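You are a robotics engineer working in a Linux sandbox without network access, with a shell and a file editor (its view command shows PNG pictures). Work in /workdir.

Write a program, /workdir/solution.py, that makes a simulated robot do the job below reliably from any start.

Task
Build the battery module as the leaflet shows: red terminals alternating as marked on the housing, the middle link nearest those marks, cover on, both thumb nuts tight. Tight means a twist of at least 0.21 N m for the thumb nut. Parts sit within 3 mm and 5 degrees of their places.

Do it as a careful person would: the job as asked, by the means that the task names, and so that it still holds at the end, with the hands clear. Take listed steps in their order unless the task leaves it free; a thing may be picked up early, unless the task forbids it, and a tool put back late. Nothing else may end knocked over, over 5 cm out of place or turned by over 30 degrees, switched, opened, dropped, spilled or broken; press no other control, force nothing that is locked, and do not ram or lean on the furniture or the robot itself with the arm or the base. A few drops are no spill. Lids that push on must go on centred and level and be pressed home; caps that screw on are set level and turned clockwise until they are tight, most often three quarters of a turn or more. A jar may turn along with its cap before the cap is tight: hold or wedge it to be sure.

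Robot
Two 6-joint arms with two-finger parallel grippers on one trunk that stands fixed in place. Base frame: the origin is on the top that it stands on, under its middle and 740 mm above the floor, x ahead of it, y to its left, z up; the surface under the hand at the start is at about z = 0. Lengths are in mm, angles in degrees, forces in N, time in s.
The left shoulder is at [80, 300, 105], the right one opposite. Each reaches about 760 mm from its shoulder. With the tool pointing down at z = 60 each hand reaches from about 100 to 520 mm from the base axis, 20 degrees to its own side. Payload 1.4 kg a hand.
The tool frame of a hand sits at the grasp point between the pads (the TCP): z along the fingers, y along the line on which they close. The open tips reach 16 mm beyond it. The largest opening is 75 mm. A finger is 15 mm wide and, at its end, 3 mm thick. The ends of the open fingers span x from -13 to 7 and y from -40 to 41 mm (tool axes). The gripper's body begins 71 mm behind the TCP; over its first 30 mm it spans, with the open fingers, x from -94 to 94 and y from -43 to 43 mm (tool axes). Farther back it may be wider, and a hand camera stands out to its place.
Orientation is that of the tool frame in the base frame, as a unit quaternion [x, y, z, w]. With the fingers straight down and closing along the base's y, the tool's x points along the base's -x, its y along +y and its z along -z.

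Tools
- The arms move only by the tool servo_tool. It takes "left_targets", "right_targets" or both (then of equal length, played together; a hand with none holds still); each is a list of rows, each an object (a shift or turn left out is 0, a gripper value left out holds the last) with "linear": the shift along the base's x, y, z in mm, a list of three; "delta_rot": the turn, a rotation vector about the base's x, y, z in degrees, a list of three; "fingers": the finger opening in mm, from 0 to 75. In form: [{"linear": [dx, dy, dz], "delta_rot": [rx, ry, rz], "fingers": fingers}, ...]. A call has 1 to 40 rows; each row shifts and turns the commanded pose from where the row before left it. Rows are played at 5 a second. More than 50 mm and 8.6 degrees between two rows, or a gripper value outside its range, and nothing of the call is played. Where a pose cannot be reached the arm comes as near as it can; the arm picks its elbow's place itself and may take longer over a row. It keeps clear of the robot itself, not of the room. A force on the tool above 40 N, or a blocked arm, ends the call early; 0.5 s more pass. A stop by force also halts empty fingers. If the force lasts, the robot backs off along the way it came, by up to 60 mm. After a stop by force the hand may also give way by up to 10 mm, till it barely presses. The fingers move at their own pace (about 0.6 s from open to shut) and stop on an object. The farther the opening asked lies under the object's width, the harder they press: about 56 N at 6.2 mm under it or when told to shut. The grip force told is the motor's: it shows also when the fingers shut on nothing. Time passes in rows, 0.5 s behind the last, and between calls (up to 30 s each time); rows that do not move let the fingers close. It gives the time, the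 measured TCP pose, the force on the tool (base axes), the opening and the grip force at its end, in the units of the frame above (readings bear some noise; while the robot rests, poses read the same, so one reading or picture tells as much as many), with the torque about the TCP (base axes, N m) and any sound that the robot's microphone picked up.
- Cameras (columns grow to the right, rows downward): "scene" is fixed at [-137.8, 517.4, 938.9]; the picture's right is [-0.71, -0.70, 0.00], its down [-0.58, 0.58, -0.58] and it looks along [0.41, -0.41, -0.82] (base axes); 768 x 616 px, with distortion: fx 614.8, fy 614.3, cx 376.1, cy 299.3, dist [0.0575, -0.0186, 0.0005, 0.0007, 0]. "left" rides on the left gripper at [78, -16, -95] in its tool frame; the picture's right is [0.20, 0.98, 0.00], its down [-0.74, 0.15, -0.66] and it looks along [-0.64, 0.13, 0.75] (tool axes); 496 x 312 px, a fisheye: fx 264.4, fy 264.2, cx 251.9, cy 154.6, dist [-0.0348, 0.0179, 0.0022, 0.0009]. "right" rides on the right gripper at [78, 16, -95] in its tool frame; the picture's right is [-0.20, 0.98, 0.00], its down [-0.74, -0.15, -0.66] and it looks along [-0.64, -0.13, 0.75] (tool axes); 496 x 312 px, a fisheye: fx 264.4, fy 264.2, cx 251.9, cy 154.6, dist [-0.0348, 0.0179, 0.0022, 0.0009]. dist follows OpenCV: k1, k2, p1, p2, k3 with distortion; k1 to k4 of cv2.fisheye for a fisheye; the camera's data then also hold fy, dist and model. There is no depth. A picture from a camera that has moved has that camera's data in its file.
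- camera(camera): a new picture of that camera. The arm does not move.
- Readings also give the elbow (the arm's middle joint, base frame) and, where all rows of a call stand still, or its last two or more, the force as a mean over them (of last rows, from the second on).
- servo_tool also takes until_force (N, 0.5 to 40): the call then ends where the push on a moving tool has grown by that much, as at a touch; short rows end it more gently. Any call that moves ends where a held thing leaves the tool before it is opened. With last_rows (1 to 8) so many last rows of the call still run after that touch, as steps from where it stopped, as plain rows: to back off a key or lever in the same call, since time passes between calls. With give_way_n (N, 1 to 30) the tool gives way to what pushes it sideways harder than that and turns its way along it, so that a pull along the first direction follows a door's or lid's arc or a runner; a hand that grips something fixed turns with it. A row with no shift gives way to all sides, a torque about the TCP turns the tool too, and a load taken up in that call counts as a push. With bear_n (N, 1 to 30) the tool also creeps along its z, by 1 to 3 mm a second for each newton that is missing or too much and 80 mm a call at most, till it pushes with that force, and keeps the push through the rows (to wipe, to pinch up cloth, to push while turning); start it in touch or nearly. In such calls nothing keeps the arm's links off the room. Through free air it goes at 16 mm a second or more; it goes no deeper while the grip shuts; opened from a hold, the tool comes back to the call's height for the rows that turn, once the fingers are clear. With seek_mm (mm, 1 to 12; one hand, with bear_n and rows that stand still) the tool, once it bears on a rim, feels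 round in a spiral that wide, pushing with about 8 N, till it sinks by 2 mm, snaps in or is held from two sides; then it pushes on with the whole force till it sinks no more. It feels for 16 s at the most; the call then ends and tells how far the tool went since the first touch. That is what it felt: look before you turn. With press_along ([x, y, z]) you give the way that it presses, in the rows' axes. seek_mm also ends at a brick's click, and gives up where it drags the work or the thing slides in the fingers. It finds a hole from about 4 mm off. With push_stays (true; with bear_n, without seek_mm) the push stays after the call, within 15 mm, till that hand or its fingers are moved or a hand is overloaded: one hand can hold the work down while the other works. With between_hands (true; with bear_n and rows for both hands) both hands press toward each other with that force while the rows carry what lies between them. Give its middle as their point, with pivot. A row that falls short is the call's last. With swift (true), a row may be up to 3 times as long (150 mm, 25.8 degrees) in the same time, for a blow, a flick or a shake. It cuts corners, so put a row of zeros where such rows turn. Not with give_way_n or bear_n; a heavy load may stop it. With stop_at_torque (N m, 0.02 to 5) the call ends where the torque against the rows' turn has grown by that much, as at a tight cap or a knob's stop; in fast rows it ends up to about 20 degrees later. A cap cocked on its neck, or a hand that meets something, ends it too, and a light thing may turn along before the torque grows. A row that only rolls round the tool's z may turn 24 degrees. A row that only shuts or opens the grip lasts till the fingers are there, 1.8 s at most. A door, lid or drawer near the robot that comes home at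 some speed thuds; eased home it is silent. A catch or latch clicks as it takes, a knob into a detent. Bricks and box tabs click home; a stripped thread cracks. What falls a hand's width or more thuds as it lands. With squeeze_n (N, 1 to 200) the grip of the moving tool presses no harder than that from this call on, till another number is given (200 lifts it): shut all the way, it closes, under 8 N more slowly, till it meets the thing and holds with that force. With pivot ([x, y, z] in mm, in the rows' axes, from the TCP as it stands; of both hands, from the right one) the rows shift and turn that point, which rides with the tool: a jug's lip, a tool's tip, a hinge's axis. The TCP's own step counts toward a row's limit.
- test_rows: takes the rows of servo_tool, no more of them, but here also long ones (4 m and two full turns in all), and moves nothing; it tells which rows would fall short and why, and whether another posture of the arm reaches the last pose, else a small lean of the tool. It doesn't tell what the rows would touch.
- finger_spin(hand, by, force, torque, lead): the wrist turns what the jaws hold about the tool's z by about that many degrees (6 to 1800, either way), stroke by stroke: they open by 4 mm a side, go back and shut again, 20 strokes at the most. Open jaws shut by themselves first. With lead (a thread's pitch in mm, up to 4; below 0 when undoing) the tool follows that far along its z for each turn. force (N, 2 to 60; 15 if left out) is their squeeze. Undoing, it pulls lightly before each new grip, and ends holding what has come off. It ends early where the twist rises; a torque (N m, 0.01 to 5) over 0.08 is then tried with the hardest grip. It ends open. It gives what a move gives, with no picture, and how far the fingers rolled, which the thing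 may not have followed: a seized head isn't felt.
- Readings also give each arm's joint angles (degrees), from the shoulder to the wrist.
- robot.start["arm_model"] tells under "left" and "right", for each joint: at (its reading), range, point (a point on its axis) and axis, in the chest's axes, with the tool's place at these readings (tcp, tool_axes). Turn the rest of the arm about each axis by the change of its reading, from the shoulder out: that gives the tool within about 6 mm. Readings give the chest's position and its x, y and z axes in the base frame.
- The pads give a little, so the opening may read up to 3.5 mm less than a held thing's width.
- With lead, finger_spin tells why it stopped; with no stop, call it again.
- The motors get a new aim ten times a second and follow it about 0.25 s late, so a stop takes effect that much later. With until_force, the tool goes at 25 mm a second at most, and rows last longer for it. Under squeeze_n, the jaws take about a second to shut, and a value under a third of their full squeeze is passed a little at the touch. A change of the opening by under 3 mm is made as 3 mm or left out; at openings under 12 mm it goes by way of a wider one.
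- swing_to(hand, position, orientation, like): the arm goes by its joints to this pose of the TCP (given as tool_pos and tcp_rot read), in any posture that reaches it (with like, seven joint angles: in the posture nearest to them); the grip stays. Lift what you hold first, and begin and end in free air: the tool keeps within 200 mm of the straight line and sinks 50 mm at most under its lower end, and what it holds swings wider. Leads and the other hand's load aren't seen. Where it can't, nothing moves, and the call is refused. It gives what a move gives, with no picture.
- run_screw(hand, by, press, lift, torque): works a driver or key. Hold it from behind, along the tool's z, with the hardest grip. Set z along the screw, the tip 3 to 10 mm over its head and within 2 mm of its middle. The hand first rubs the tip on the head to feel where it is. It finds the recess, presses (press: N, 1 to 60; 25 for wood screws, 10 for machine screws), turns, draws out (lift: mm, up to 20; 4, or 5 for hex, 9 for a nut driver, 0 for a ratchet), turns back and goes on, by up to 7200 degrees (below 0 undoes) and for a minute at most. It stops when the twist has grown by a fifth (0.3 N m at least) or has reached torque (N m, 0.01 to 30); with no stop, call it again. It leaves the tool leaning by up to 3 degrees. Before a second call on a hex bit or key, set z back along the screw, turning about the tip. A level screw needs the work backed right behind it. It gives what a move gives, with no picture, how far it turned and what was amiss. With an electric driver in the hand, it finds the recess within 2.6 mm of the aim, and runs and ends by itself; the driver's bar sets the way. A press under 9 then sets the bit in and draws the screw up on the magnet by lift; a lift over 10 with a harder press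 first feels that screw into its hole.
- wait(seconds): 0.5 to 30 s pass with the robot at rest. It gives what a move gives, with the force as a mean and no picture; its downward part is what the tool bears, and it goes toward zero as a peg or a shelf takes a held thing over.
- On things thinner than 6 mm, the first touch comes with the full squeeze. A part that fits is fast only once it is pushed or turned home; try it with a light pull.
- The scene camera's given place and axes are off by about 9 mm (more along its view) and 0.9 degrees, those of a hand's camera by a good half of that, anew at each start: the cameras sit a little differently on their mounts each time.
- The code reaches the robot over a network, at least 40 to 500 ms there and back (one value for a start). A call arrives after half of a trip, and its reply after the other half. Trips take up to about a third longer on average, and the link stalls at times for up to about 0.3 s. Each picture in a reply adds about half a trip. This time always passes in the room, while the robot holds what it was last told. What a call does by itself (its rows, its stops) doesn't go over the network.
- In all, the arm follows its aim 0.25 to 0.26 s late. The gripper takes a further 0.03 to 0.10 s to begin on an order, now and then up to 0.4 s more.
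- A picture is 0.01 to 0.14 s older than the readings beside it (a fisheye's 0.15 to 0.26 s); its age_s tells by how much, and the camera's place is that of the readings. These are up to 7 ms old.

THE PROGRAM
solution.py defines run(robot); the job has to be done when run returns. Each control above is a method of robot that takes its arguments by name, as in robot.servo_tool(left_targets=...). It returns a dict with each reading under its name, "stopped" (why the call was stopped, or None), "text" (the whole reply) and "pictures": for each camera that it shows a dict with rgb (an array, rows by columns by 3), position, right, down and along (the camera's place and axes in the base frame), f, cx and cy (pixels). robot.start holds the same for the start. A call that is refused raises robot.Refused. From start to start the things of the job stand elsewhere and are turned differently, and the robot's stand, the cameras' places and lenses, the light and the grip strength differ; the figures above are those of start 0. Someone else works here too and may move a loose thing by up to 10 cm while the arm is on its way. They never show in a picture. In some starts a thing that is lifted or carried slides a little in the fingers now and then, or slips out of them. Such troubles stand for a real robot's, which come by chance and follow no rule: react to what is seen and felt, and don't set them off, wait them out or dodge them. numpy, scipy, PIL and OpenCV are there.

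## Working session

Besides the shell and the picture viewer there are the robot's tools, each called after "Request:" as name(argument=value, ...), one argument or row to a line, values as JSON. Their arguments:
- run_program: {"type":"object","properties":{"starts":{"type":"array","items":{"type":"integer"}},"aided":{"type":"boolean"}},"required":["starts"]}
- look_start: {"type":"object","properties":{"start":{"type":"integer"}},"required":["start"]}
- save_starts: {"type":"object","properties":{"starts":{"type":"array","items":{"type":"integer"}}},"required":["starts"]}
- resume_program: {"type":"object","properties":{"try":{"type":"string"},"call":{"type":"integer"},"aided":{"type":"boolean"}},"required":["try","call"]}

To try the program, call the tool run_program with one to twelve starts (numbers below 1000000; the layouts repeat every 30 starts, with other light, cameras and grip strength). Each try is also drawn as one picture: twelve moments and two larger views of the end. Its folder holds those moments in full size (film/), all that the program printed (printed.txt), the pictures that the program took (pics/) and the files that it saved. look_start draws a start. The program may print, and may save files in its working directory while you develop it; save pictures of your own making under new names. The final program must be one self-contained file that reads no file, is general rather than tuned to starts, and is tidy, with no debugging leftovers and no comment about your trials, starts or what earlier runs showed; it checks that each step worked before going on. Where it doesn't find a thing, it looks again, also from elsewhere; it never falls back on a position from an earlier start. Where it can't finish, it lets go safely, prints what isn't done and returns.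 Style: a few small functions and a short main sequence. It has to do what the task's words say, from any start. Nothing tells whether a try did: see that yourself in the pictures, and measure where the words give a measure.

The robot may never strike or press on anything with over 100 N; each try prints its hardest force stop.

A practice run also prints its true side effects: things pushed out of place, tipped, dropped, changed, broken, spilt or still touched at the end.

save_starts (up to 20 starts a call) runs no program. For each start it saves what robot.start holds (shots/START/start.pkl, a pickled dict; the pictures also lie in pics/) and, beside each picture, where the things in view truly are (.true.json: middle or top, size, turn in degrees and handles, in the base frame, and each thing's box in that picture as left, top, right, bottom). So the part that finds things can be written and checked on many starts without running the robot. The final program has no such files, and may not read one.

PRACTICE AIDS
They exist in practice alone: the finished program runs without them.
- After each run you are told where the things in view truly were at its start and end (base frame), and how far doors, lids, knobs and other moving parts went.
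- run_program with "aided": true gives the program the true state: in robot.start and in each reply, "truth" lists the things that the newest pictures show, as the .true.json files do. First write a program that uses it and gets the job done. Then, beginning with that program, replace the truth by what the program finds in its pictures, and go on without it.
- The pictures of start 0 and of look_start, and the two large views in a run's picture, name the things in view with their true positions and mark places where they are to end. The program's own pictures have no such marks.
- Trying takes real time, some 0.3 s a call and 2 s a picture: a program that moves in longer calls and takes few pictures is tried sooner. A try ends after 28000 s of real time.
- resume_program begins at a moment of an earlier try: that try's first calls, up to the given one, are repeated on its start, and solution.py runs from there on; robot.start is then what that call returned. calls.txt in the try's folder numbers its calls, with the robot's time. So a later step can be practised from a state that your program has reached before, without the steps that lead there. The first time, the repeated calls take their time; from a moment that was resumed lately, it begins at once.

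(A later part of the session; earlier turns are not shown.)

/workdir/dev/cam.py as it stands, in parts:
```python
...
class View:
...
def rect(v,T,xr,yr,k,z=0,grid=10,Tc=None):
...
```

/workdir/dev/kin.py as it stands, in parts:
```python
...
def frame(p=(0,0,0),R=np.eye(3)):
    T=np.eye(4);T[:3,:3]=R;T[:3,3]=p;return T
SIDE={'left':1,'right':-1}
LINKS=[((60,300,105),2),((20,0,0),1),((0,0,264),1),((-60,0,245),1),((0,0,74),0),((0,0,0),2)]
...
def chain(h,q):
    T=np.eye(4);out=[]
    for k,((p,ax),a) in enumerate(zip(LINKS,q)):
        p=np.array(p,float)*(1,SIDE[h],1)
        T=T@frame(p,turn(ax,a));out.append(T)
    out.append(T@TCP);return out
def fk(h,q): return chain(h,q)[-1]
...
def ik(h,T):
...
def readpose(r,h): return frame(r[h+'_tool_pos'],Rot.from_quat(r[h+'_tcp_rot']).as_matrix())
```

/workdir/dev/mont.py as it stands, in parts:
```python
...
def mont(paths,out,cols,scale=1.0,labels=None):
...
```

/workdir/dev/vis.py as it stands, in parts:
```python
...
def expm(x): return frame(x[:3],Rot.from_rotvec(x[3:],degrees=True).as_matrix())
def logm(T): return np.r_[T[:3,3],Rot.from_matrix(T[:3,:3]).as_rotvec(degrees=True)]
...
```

View /workdir/dev/a.png

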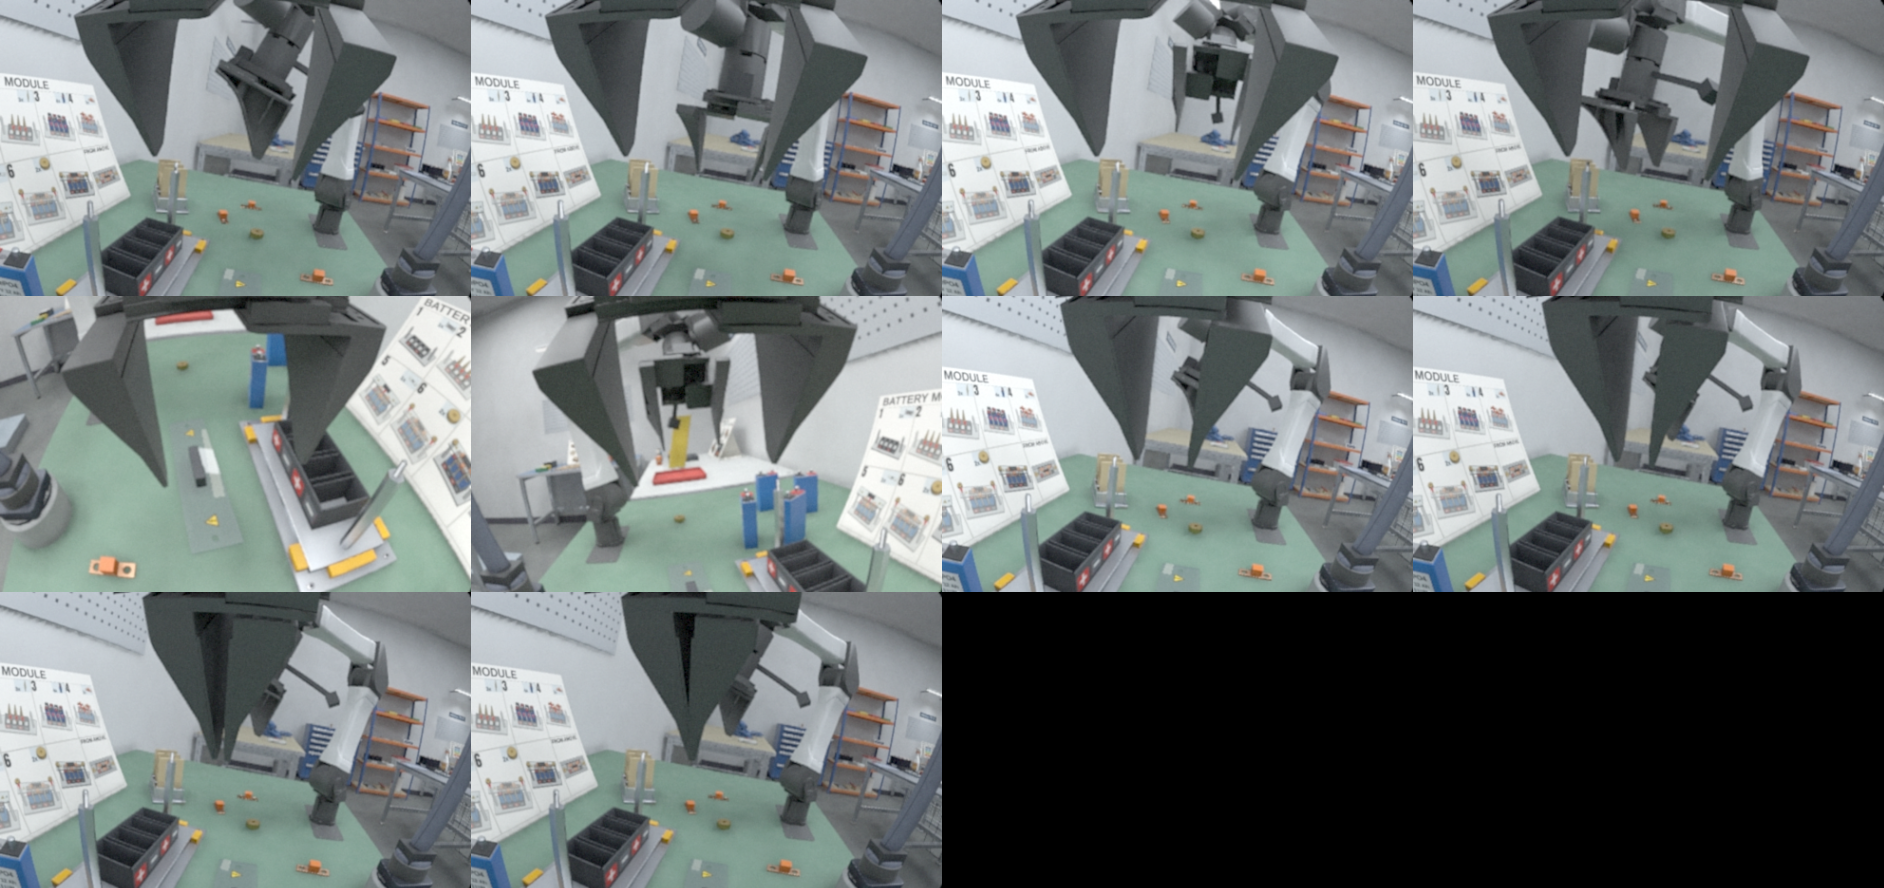

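```bash
cd /workdir/dev; cat > t5.py <<'E'
from ba import *
from scipy.optimize import least_squares
D=pickle.load(open('cal2.pkl','rb'))
MASS=[(1,(0,0,132),1.2),(2,(-50,0,125),1.0),(3,(0,0,40),.45),(4,(0,0,20),.4),(5,(0,0,70),.6)]
def grav(h,q):
    C=chain(h,q);t=np.zeros(6)
    for j in range(6):
        ax=C[j][:3,LINKS[j][1]]
        for k,c,m in MASS:
            if k>=j: t[j]+=np.cross(app(C[k],c)-C[j][:3,3],(0,0,-9.81e-3*m))@ax
    return t
for hand in SIDE:
    d=[x for x in D if x[0]==hand and x[4]>.4]
    q=np.array([ik(hand,x[1]) for x in d]);G=np.array([grav(hand,a) for a in q]);lag=q-np.array([x[5] for x in d])
    MT=expm(np.mean([logm(inv(x[1])@x[2]) for x in d],0));B=frame((60,300*SIDE[hand],0))
    qc=np.array([ik(hand,x[2]@inv(MT)) for x in d])
    def pred(p,i,q=q):
        dq=p['off']+p['flex']*G[i]+p['gain']*(q[i]-q.mean(0))/57+p['back']*np.tanh(lag[i]/.3)+p['s2']*np.sin(np.radians(2*q[i]))+p['c2']*np.cos(np.radians(2*q[i]))
        return B@expm(p['base'])@inv(B)@fk(hand,q[i]+dq)@expm(p['tool'])@MT
    for ks in (['tool'],['tool','off'],['tool','base'],['tool','base','off'],['tool','off','flex'],['tool','base','off','flex'],['tool','base','off','gain'],['tool','base','off','back'],['tool','base','off','gain','back'],['tool','base','off','gain','s2','c2']):
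        def P(x):
            p={k:np.zeros(6) for k in('tool','off','base','flex','gain','back','s2','c2')};p.update({k:x[6*i:6*i+6] for i,k in enumerate(ks)});return p
        H=frame((373,0,50))
        res=lambda x,q=q:np.array([logm(inv(H)@pred(P(x),i,q)@inv(d[i][3])@H) for i in range(len(d))])
        f=least_squares(lambda x:np.r_[(res(x)/[1,1,1,.3,.3,.3]).ravel(),x/5],np.zeros(6*len(ks)),loss='soft_l1')
        print(hand,len(d),ks,res(f.x).std(0))
        if len(ks)==5 or ks==['tool','base','off']:
            for k in ks: print('    ',k,P(f.x)[k])
E
python3 t5.py
```

```text
left 28 ['tool'] [10.94  5.37  4.76  1.23  2.07  0.22]
left 28 ['tool', 'off'] [1.07 1.82 1.27 0.21 0.22 0.16]
left 28 ['tool', 'base'] [2.75 4.32 7.66 0.78 1.25 0.26]
left 28 ['tool', 'base', 'off'] [0.61 0.92 0.39 0.14 0.2  0.16]
     tool [ 4.31 -4.41  0.51 -0.17 -0.39  1.98]
     base [13.11 -2.51 -6.37  0.13 -0.87 -0.13]
     off [-0.13  0.41  0.14  3.46 -1.72 -0.7 ]
left 28 ['tool', 'off', 'flex'] [0.93 1.83 1.04 0.24 0.23 0.17]
left 28 ['tool', 'base', 'off', 'flex'] [0.67 0.88 0.36 0.1  0.16 0.16]
left 28 ['tool', 'base', 'off', 'gain'] [0.67 0.87 0.36 0.11 0.18 0.16]
left 28 ['tool', 'base', 'off', 'back'] [0.46 0.64 0.37 0.13 0.19 0.12]
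left 28 ['tool', 'base', 'off', 'gain', 'back'] [0.44 0.64 0.33 0.11 0.17 0.11]
     tool [ 4.42 -4.63  1.79 -0.22 -0.28  1.9 ]
     base [14.76 -2.64 -5.25 -0.08 -1.05 -0.23]
     off [-0.23  0.37  0.38  3.46 -1.78 -0.84]
     gain [ 0.18  0.33  0.02 -0.33 -0.22 -0.01]
     back [ 0.17  0.02  0.01 -0.   -0.   -0.05]
left 28 ['tool', 'base', 'off', 'gain', 's2', 'c2'] [0.65 0.86 0.31 0.11 0.16 0.16]
right 28 ['tool'] [4.16 1.64 2.32 0.43 0.58 0.24]
right 28 ['tool', 'off'] [1.16 1.27 1.8  0.23 0.25 0.24]
right 28 ['tool', 'base'] [1.39 1.42 2.97 0.2  0.28 0.24]
right 28 ['tool', 'base', 'off'] [1.21 1.06 1.27 0.19 0.21 0.22]
     tool [ 2.82  1.4  -1.28  0.41  0.19 -1.23]
     base [-5.52 -0.68 -5.82 -0.08 -1.03 -0.21]
     off [-0.2   1.3  -2.42  0.32 -0.85 -0.15]
right 28 ['tool', 'off', 'flex'] [1.1  1.26 1.39 0.21 0.3  0.24]
right 28 ['tool', 'base', 'off', 'flex'] [1.02 1.08 1.26 0.19 0.22 0.22]
right 28 ['tool', 'base', 'off', 'gain'] [0.95 1.13 1.17 0.2  0.22 0.21]
right 28 ['tool', 'base', 'off', 'back'] [0.77 0.91 1.32 0.19 0.19 0.18]
right 28 ['tool', 'base', 'off', 'gain', 'back'] [0.62 0.94 1.22 0.2  0.21 0.18]
     tool [ 3.29  0.98 -0.77  0.32  0.5  -1.14]
     base [-7.44 -0.61 -0.93  0.08 -1.33 -0.3 ]
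     off [-0.3   1.47 -1.17 -1.07 -0.97 -0.36]
     gain [-0.38  0.63  0.42 -0.14  0.09 -0.28]
     back [ 0.18  0.01 -0.    0.04 -0.04 -0.05]
right 28 ['tool', 'base', 'off', 'gain', 's2', 'c2'] [0.84 1.14 1.09 0.21 0.23 0.21]
```

```bash
cd /workdir/dev; cat > t6.py <<'E'
from ba import *
L=pickle.load(open('../runs/006_start3/log.pkl','rb'))
cal={'left':([4.31,-4.41,.51,-.17,-.39,1.98],[13.11,-2.51,-6.37,.13,-.87,-.13],[-.13,.41,.14,3.46,-1.72,-.7]),'right':([2.82,1.4,-1.28,.41,.19,-1.23],[-5.52,-.68,-5.82,-.08,-1.03,-.21],[-.2,1.3,-2.42,.32,-.85,-.15])}
s=L[0][3];MT={h:inv(readpose(s,h))@View(s['pictures'][h]).T for h in SIDE}
def true(h,r):
    t,b,o=map(np.array,cal[h]);B=frame((60,300*SIDE[h],0));return B@expm(b)@inv(B)@fk(h,ik(h,readpose(r,h))+o)@expm(t)
G=[(c,r) for tag,h,c,r in L if tag=='gripL'];ims=[]
for i,(P,z) in ((0,(frame(R=np.array([[1,0,0],[0,0,1],[0,-1,0.]])),40)),(1,(frame(R=np.array([[0,0,-1],[1,0,0],[0,-1,0.]])),10)),(3,(frame(R=np.array([[1,0,0],[0,0,1],[0,-1,0.]])),0))):
    c,r=G[i];v=View(r['pictures']['left']);v.rgb=(np.clip((v.rgb/255.)**.6*1.5,0,1)*255).astype(np.uint8)
    ims.append(rect(v,true('right',c)@P,(-130,110) if i!=1 else (-100,100),(-30,220),2.7,z,Tc=true('left',c)@MT['left']))
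mont(ims,'a.png',3)
ims=[]
for h,i in (('left',0),('right',1)):
    r=[r for tag,hh,c,r in L if tag=='fing'][i];v=View(r['pictures'][h])
    im=cv2.resize((np.clip((v.rgb[...,::-1]/255.)**.6*1.5,0,1)*255).astype(np.uint8),None,fx=2.6,fy=2.6,interpolation=cv2.INTER_CUBIC)
    for s in(-1,1):
        for x in range(-80,30,10):
            for z in range(-70,21,10):
                u=v.px(app(inv(MT[h]),[x,37.5*s,z]));cv2.circle(im,tuple((u*2.6+.8).astype(int)),3 if x==0 or z==0 else 1,(0,0,255) if s>0 else (0,255,0),-1)
    ims.append(im[::-1,::-1][:560,150:1120].copy())
mont(ims,'b.png',2)
E
python3 t6.py
```

```text
(no output)
```

View /workdir/dev/a.png

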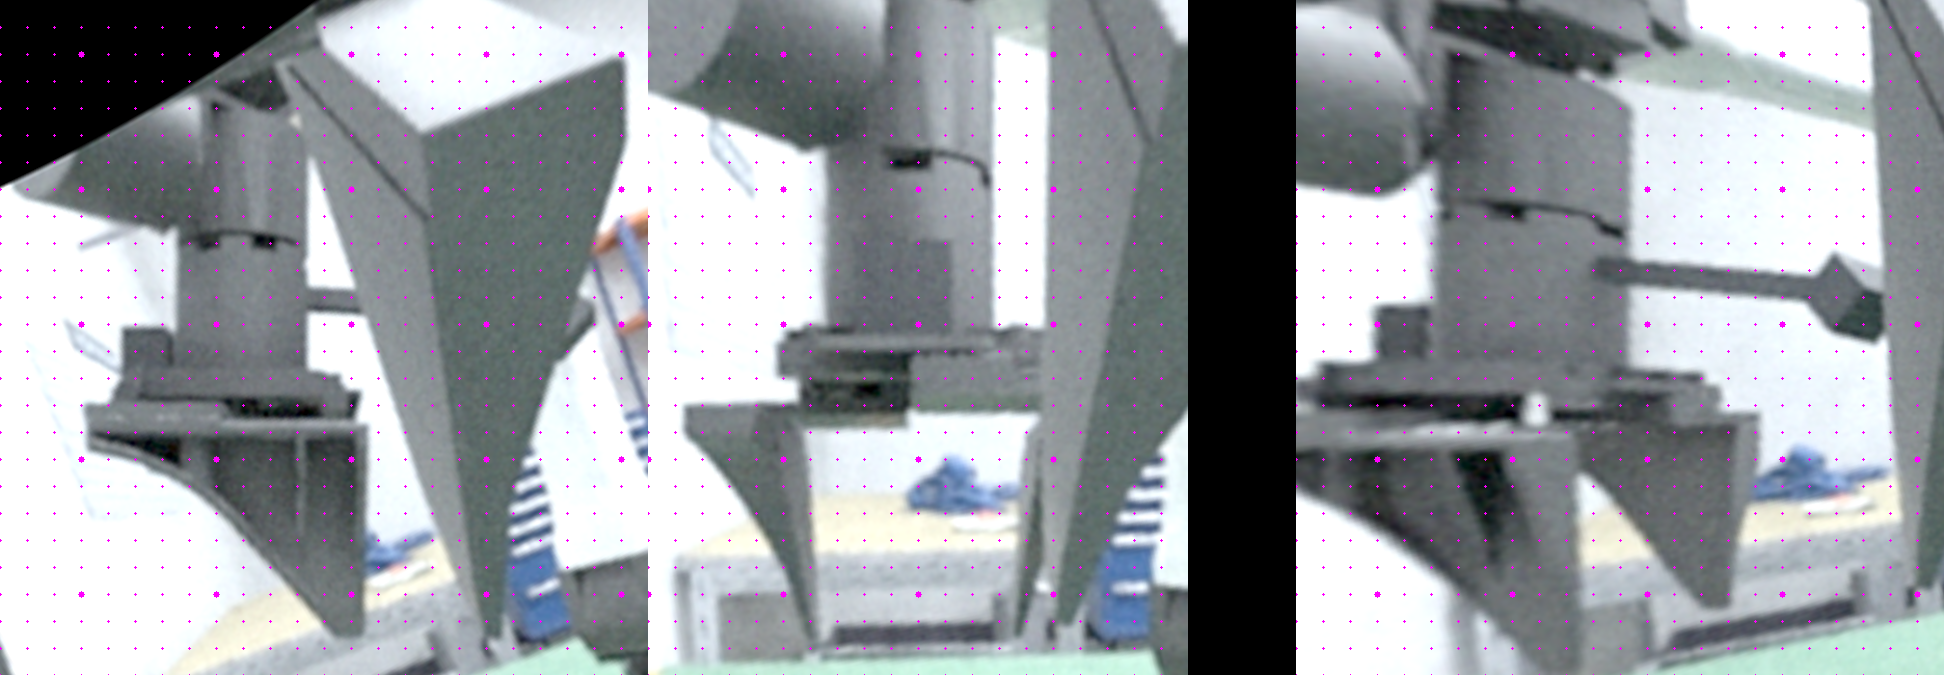

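View /workdir/dev/b.png

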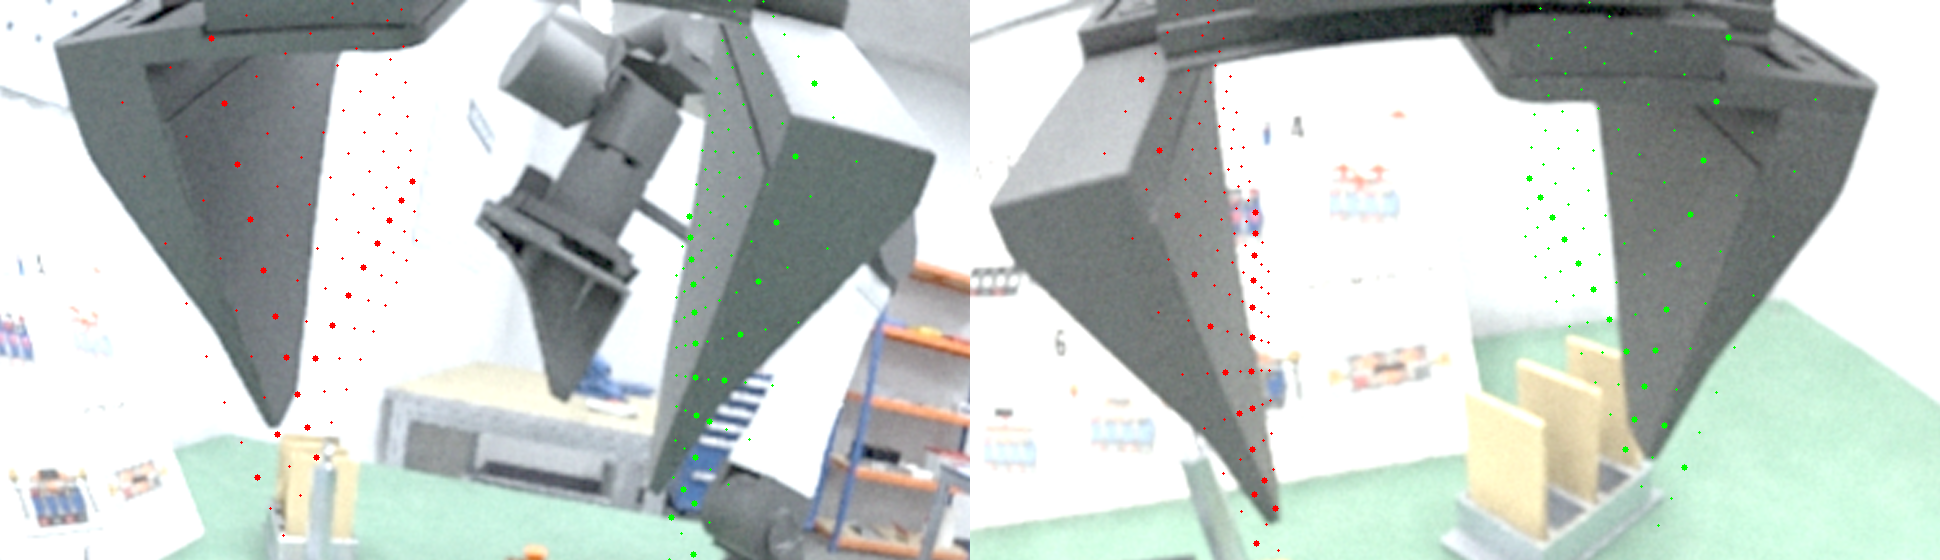

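```bash
cd /workdir; ls; ls dev runs; wc -l dev/*.py; cat dev/kin.py; cat dev/cam.py
```

```text
dev
pics
runs
shots
solution.py
start0
dev:
a.png
b.png
ba.py
cal1.pkl
cal2.pkl
cam.py
dims.json
dims2.json
explib.py
geo.py
hba.pkl
hviews.pkl
kin.py
l0.png
l1.png
lay.py
m0.png
m1.png
m2.png
mont.py
t1.py
t2.py
t3.py
t4.py
t5.py
t6.py
vis.py

runs:
002_start1
004_start3
005_start3
006_start3
   43 dev/ba.py
   29 dev/cam.py
   47 dev/explib.py
   40 dev/geo.py
   40 dev/kin.py
   27 dev/lay.py
   14 dev/mont.py
   15 dev/t1.py
   20 dev/t2.py
   22 dev/t3.py
   27 dev/t4.py
   28 dev/t5.py
   21 dev/t6.py
  129 dev/vis.py
  502 total
import numpy as np
from scipy.spatial.transform import Rotation as Rot
def turn(axis,deg):
    c,s=np.cos(np.radians(deg)),np.sin(np.radians(deg))
    i,j=(axis+1)%3,(axis+2)%3
    R=np.eye(3);R[i,i]=R[j,j]=c;R[j,i]=s;R[i,j]=-s
    return R
def frame(p=(0,0,0),R=np.eye(3)):
    T=np.eye(4);T[:3,:3]=R;T[:3,3]=p;return T
SIDE={'left':1,'right':-1}
LINKS=[((60,300,105),2),((20,0,0),1),((0,0,264),1),((-60,0,245),1),((0,0,74),0),((0,0,0),2)]
TCP=frame((44,0,166.3))
def chain(h,q):
    T=np.eye(4);out=[]
    for k,((p,ax),a) in enumerate(zip(LINKS,q)):
        p=np.array(p,float)*(1,SIDE[h],1)
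        T=T@frame(p,turn(ax,a));out.append(T)
    out.append(T@TCP);return out
def fk(h,q): return chain(h,q)[-1]
def fromread(h,j):
    s=SIDE[h]
    return np.array([-s*j[0],j[1],j[3],j[4],-s*(j[5]-90),-s*j[6]])
def ik(h,T):
    W=(T@np.linalg.inv(TCP))[:3,3]-(60,300*SIDE[h],105)
    q1=np.degrees(np.arctan2(W[1],W[0]))
    M=turn(2,-q1)@T[:3,:3]
    pitch=np.degrees(np.arctan2(M[0,2],M[2,2]))%360
    q5=np.degrees(np.arcsin(-M[1,2])); q6=np.degrees(np.arctan2(M[1,0],M[1,1]))
    r=np.hypot(W[0],W[1])-20-74*np.sin(np.radians(pitch)); z=W[2]-74*np.cos(np.radians(pitch))
    L1,L2=264,np.hypot(60,245)
    c=(r*r+z*z-L1*L1-L2*L2)/(2*L1*L2)
    if abs(c)>1: return None
    e=np.arccos(c)
    q2=np.degrees(np.arctan2(r,z)-np.arctan2(L2*np.sin(e),L1+L2*c))
    q3=np.degrees(e+np.arctan2(60,245))
    return np.array([q1,q2,q3,pitch-q2-q3,q5,q6])
LO=np.array([-140,-88,16,-88,-88,-118]);HI=np.array([140,118,175,88,88,118])
def margin(q): return -99 if q is None else min((q-LO).min(),(HI-q).min())
def pose(p,heading=0,tilt=0): return frame(p,turn(2,heading)@turn(1,180-tilt))
def readpose(r,h): return frame(r[h+'_tool_pos'],Rot.from_quat(r[h+'_tcp_rot']).as_matrix())
import numpy as np,cv2
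from kin import *
class View:
    def __init__(s,p):
        s.rgb=p['rgb'];s.fish=p['model']=='fisheye';s.k=np.array(p['dist'],float)
        s.f=np.array([p['f'],p['fy']]);s.c=np.array([p['cx'],p['cy']])
        s.T=frame(p['position'],Rot.from_matrix(np.column_stack([p['right'],p['down'],p['along']])).as_matrix())
    def px(s,P):
        x,y,z=P[...,0],P[...,1],P[...,2];k=s.k
        if s.fish:
            r=np.hypot(x,y)+1e-9;t=np.arctan2(r,z);t2=t*t
            g=t*(1+t2*(k[0]+t2*(k[1]+t2*(k[2]+t2*k[3]))))/r
            return np.stack([x*g,y*g],-1)*s.f+s.c
        z=np.maximum(z,1e-3);x=x/z;y=y/z;r2=np.minimum(x*x+y*y,3);g=1+r2*(k[0]+r2*(k[1]+r2*k[4]))
        return np.stack([x*g+2*k[2]*x*y+k[3]*(r2+2*x*x),y*g+k[2]*(r2+2*y*y)+2*k[3]*x*y],-1)*s.f+s.c
    def ray(s,uv):
        uv=np.asarray(uv,float).reshape(-1,1,2);K=np.array([[s.f[0],0,s.c[0]],[0,s.f[1],s.c[1]],[0,0,1]])
        n=(cv2.fisheye.undistortPoints if s.fish else cv2.undistortPoints)(uv,K,s.k)[:,0]
        d=np.c_[n,np.ones(len(n))];return d/np.linalg.norm(d,axis=1)[:,None]
def app(T,P): return np.asarray(P,float)@T[:3,:3].T+T[:3,3]
inv=np.linalg.inv
def rect(v,T,xr,yr,k,z=0,grid=10,Tc=None):
    X,Y=np.meshgrid(np.arange(xr[0],xr[1],1/k),np.arange(yr[1],yr[0],-1/k))
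    uv=v.px(app(inv(v.T if Tc is None else Tc)@T,np.stack([X,Y,X*0+z],-1))).astype(np.float32)
    im=cv2.remap(np.ascontiguousarray(v.rgb[...,::-1]),uv[...,0],uv[...,1],cv2.INTER_CUBIC)
    for x in range(int(np.ceil(xr[0]/grid))*grid,xr[1],grid):
        for y in range(int(np.ceil(yr[0]/grid))*grid,yr[1],grid):
            cv2.circle(im,(int((x-xr[0])*k),int((yr[1]-y)*k)),3 if x%50==0 and y%50==0 else 1,(255,0,255),-1)
    return im
```

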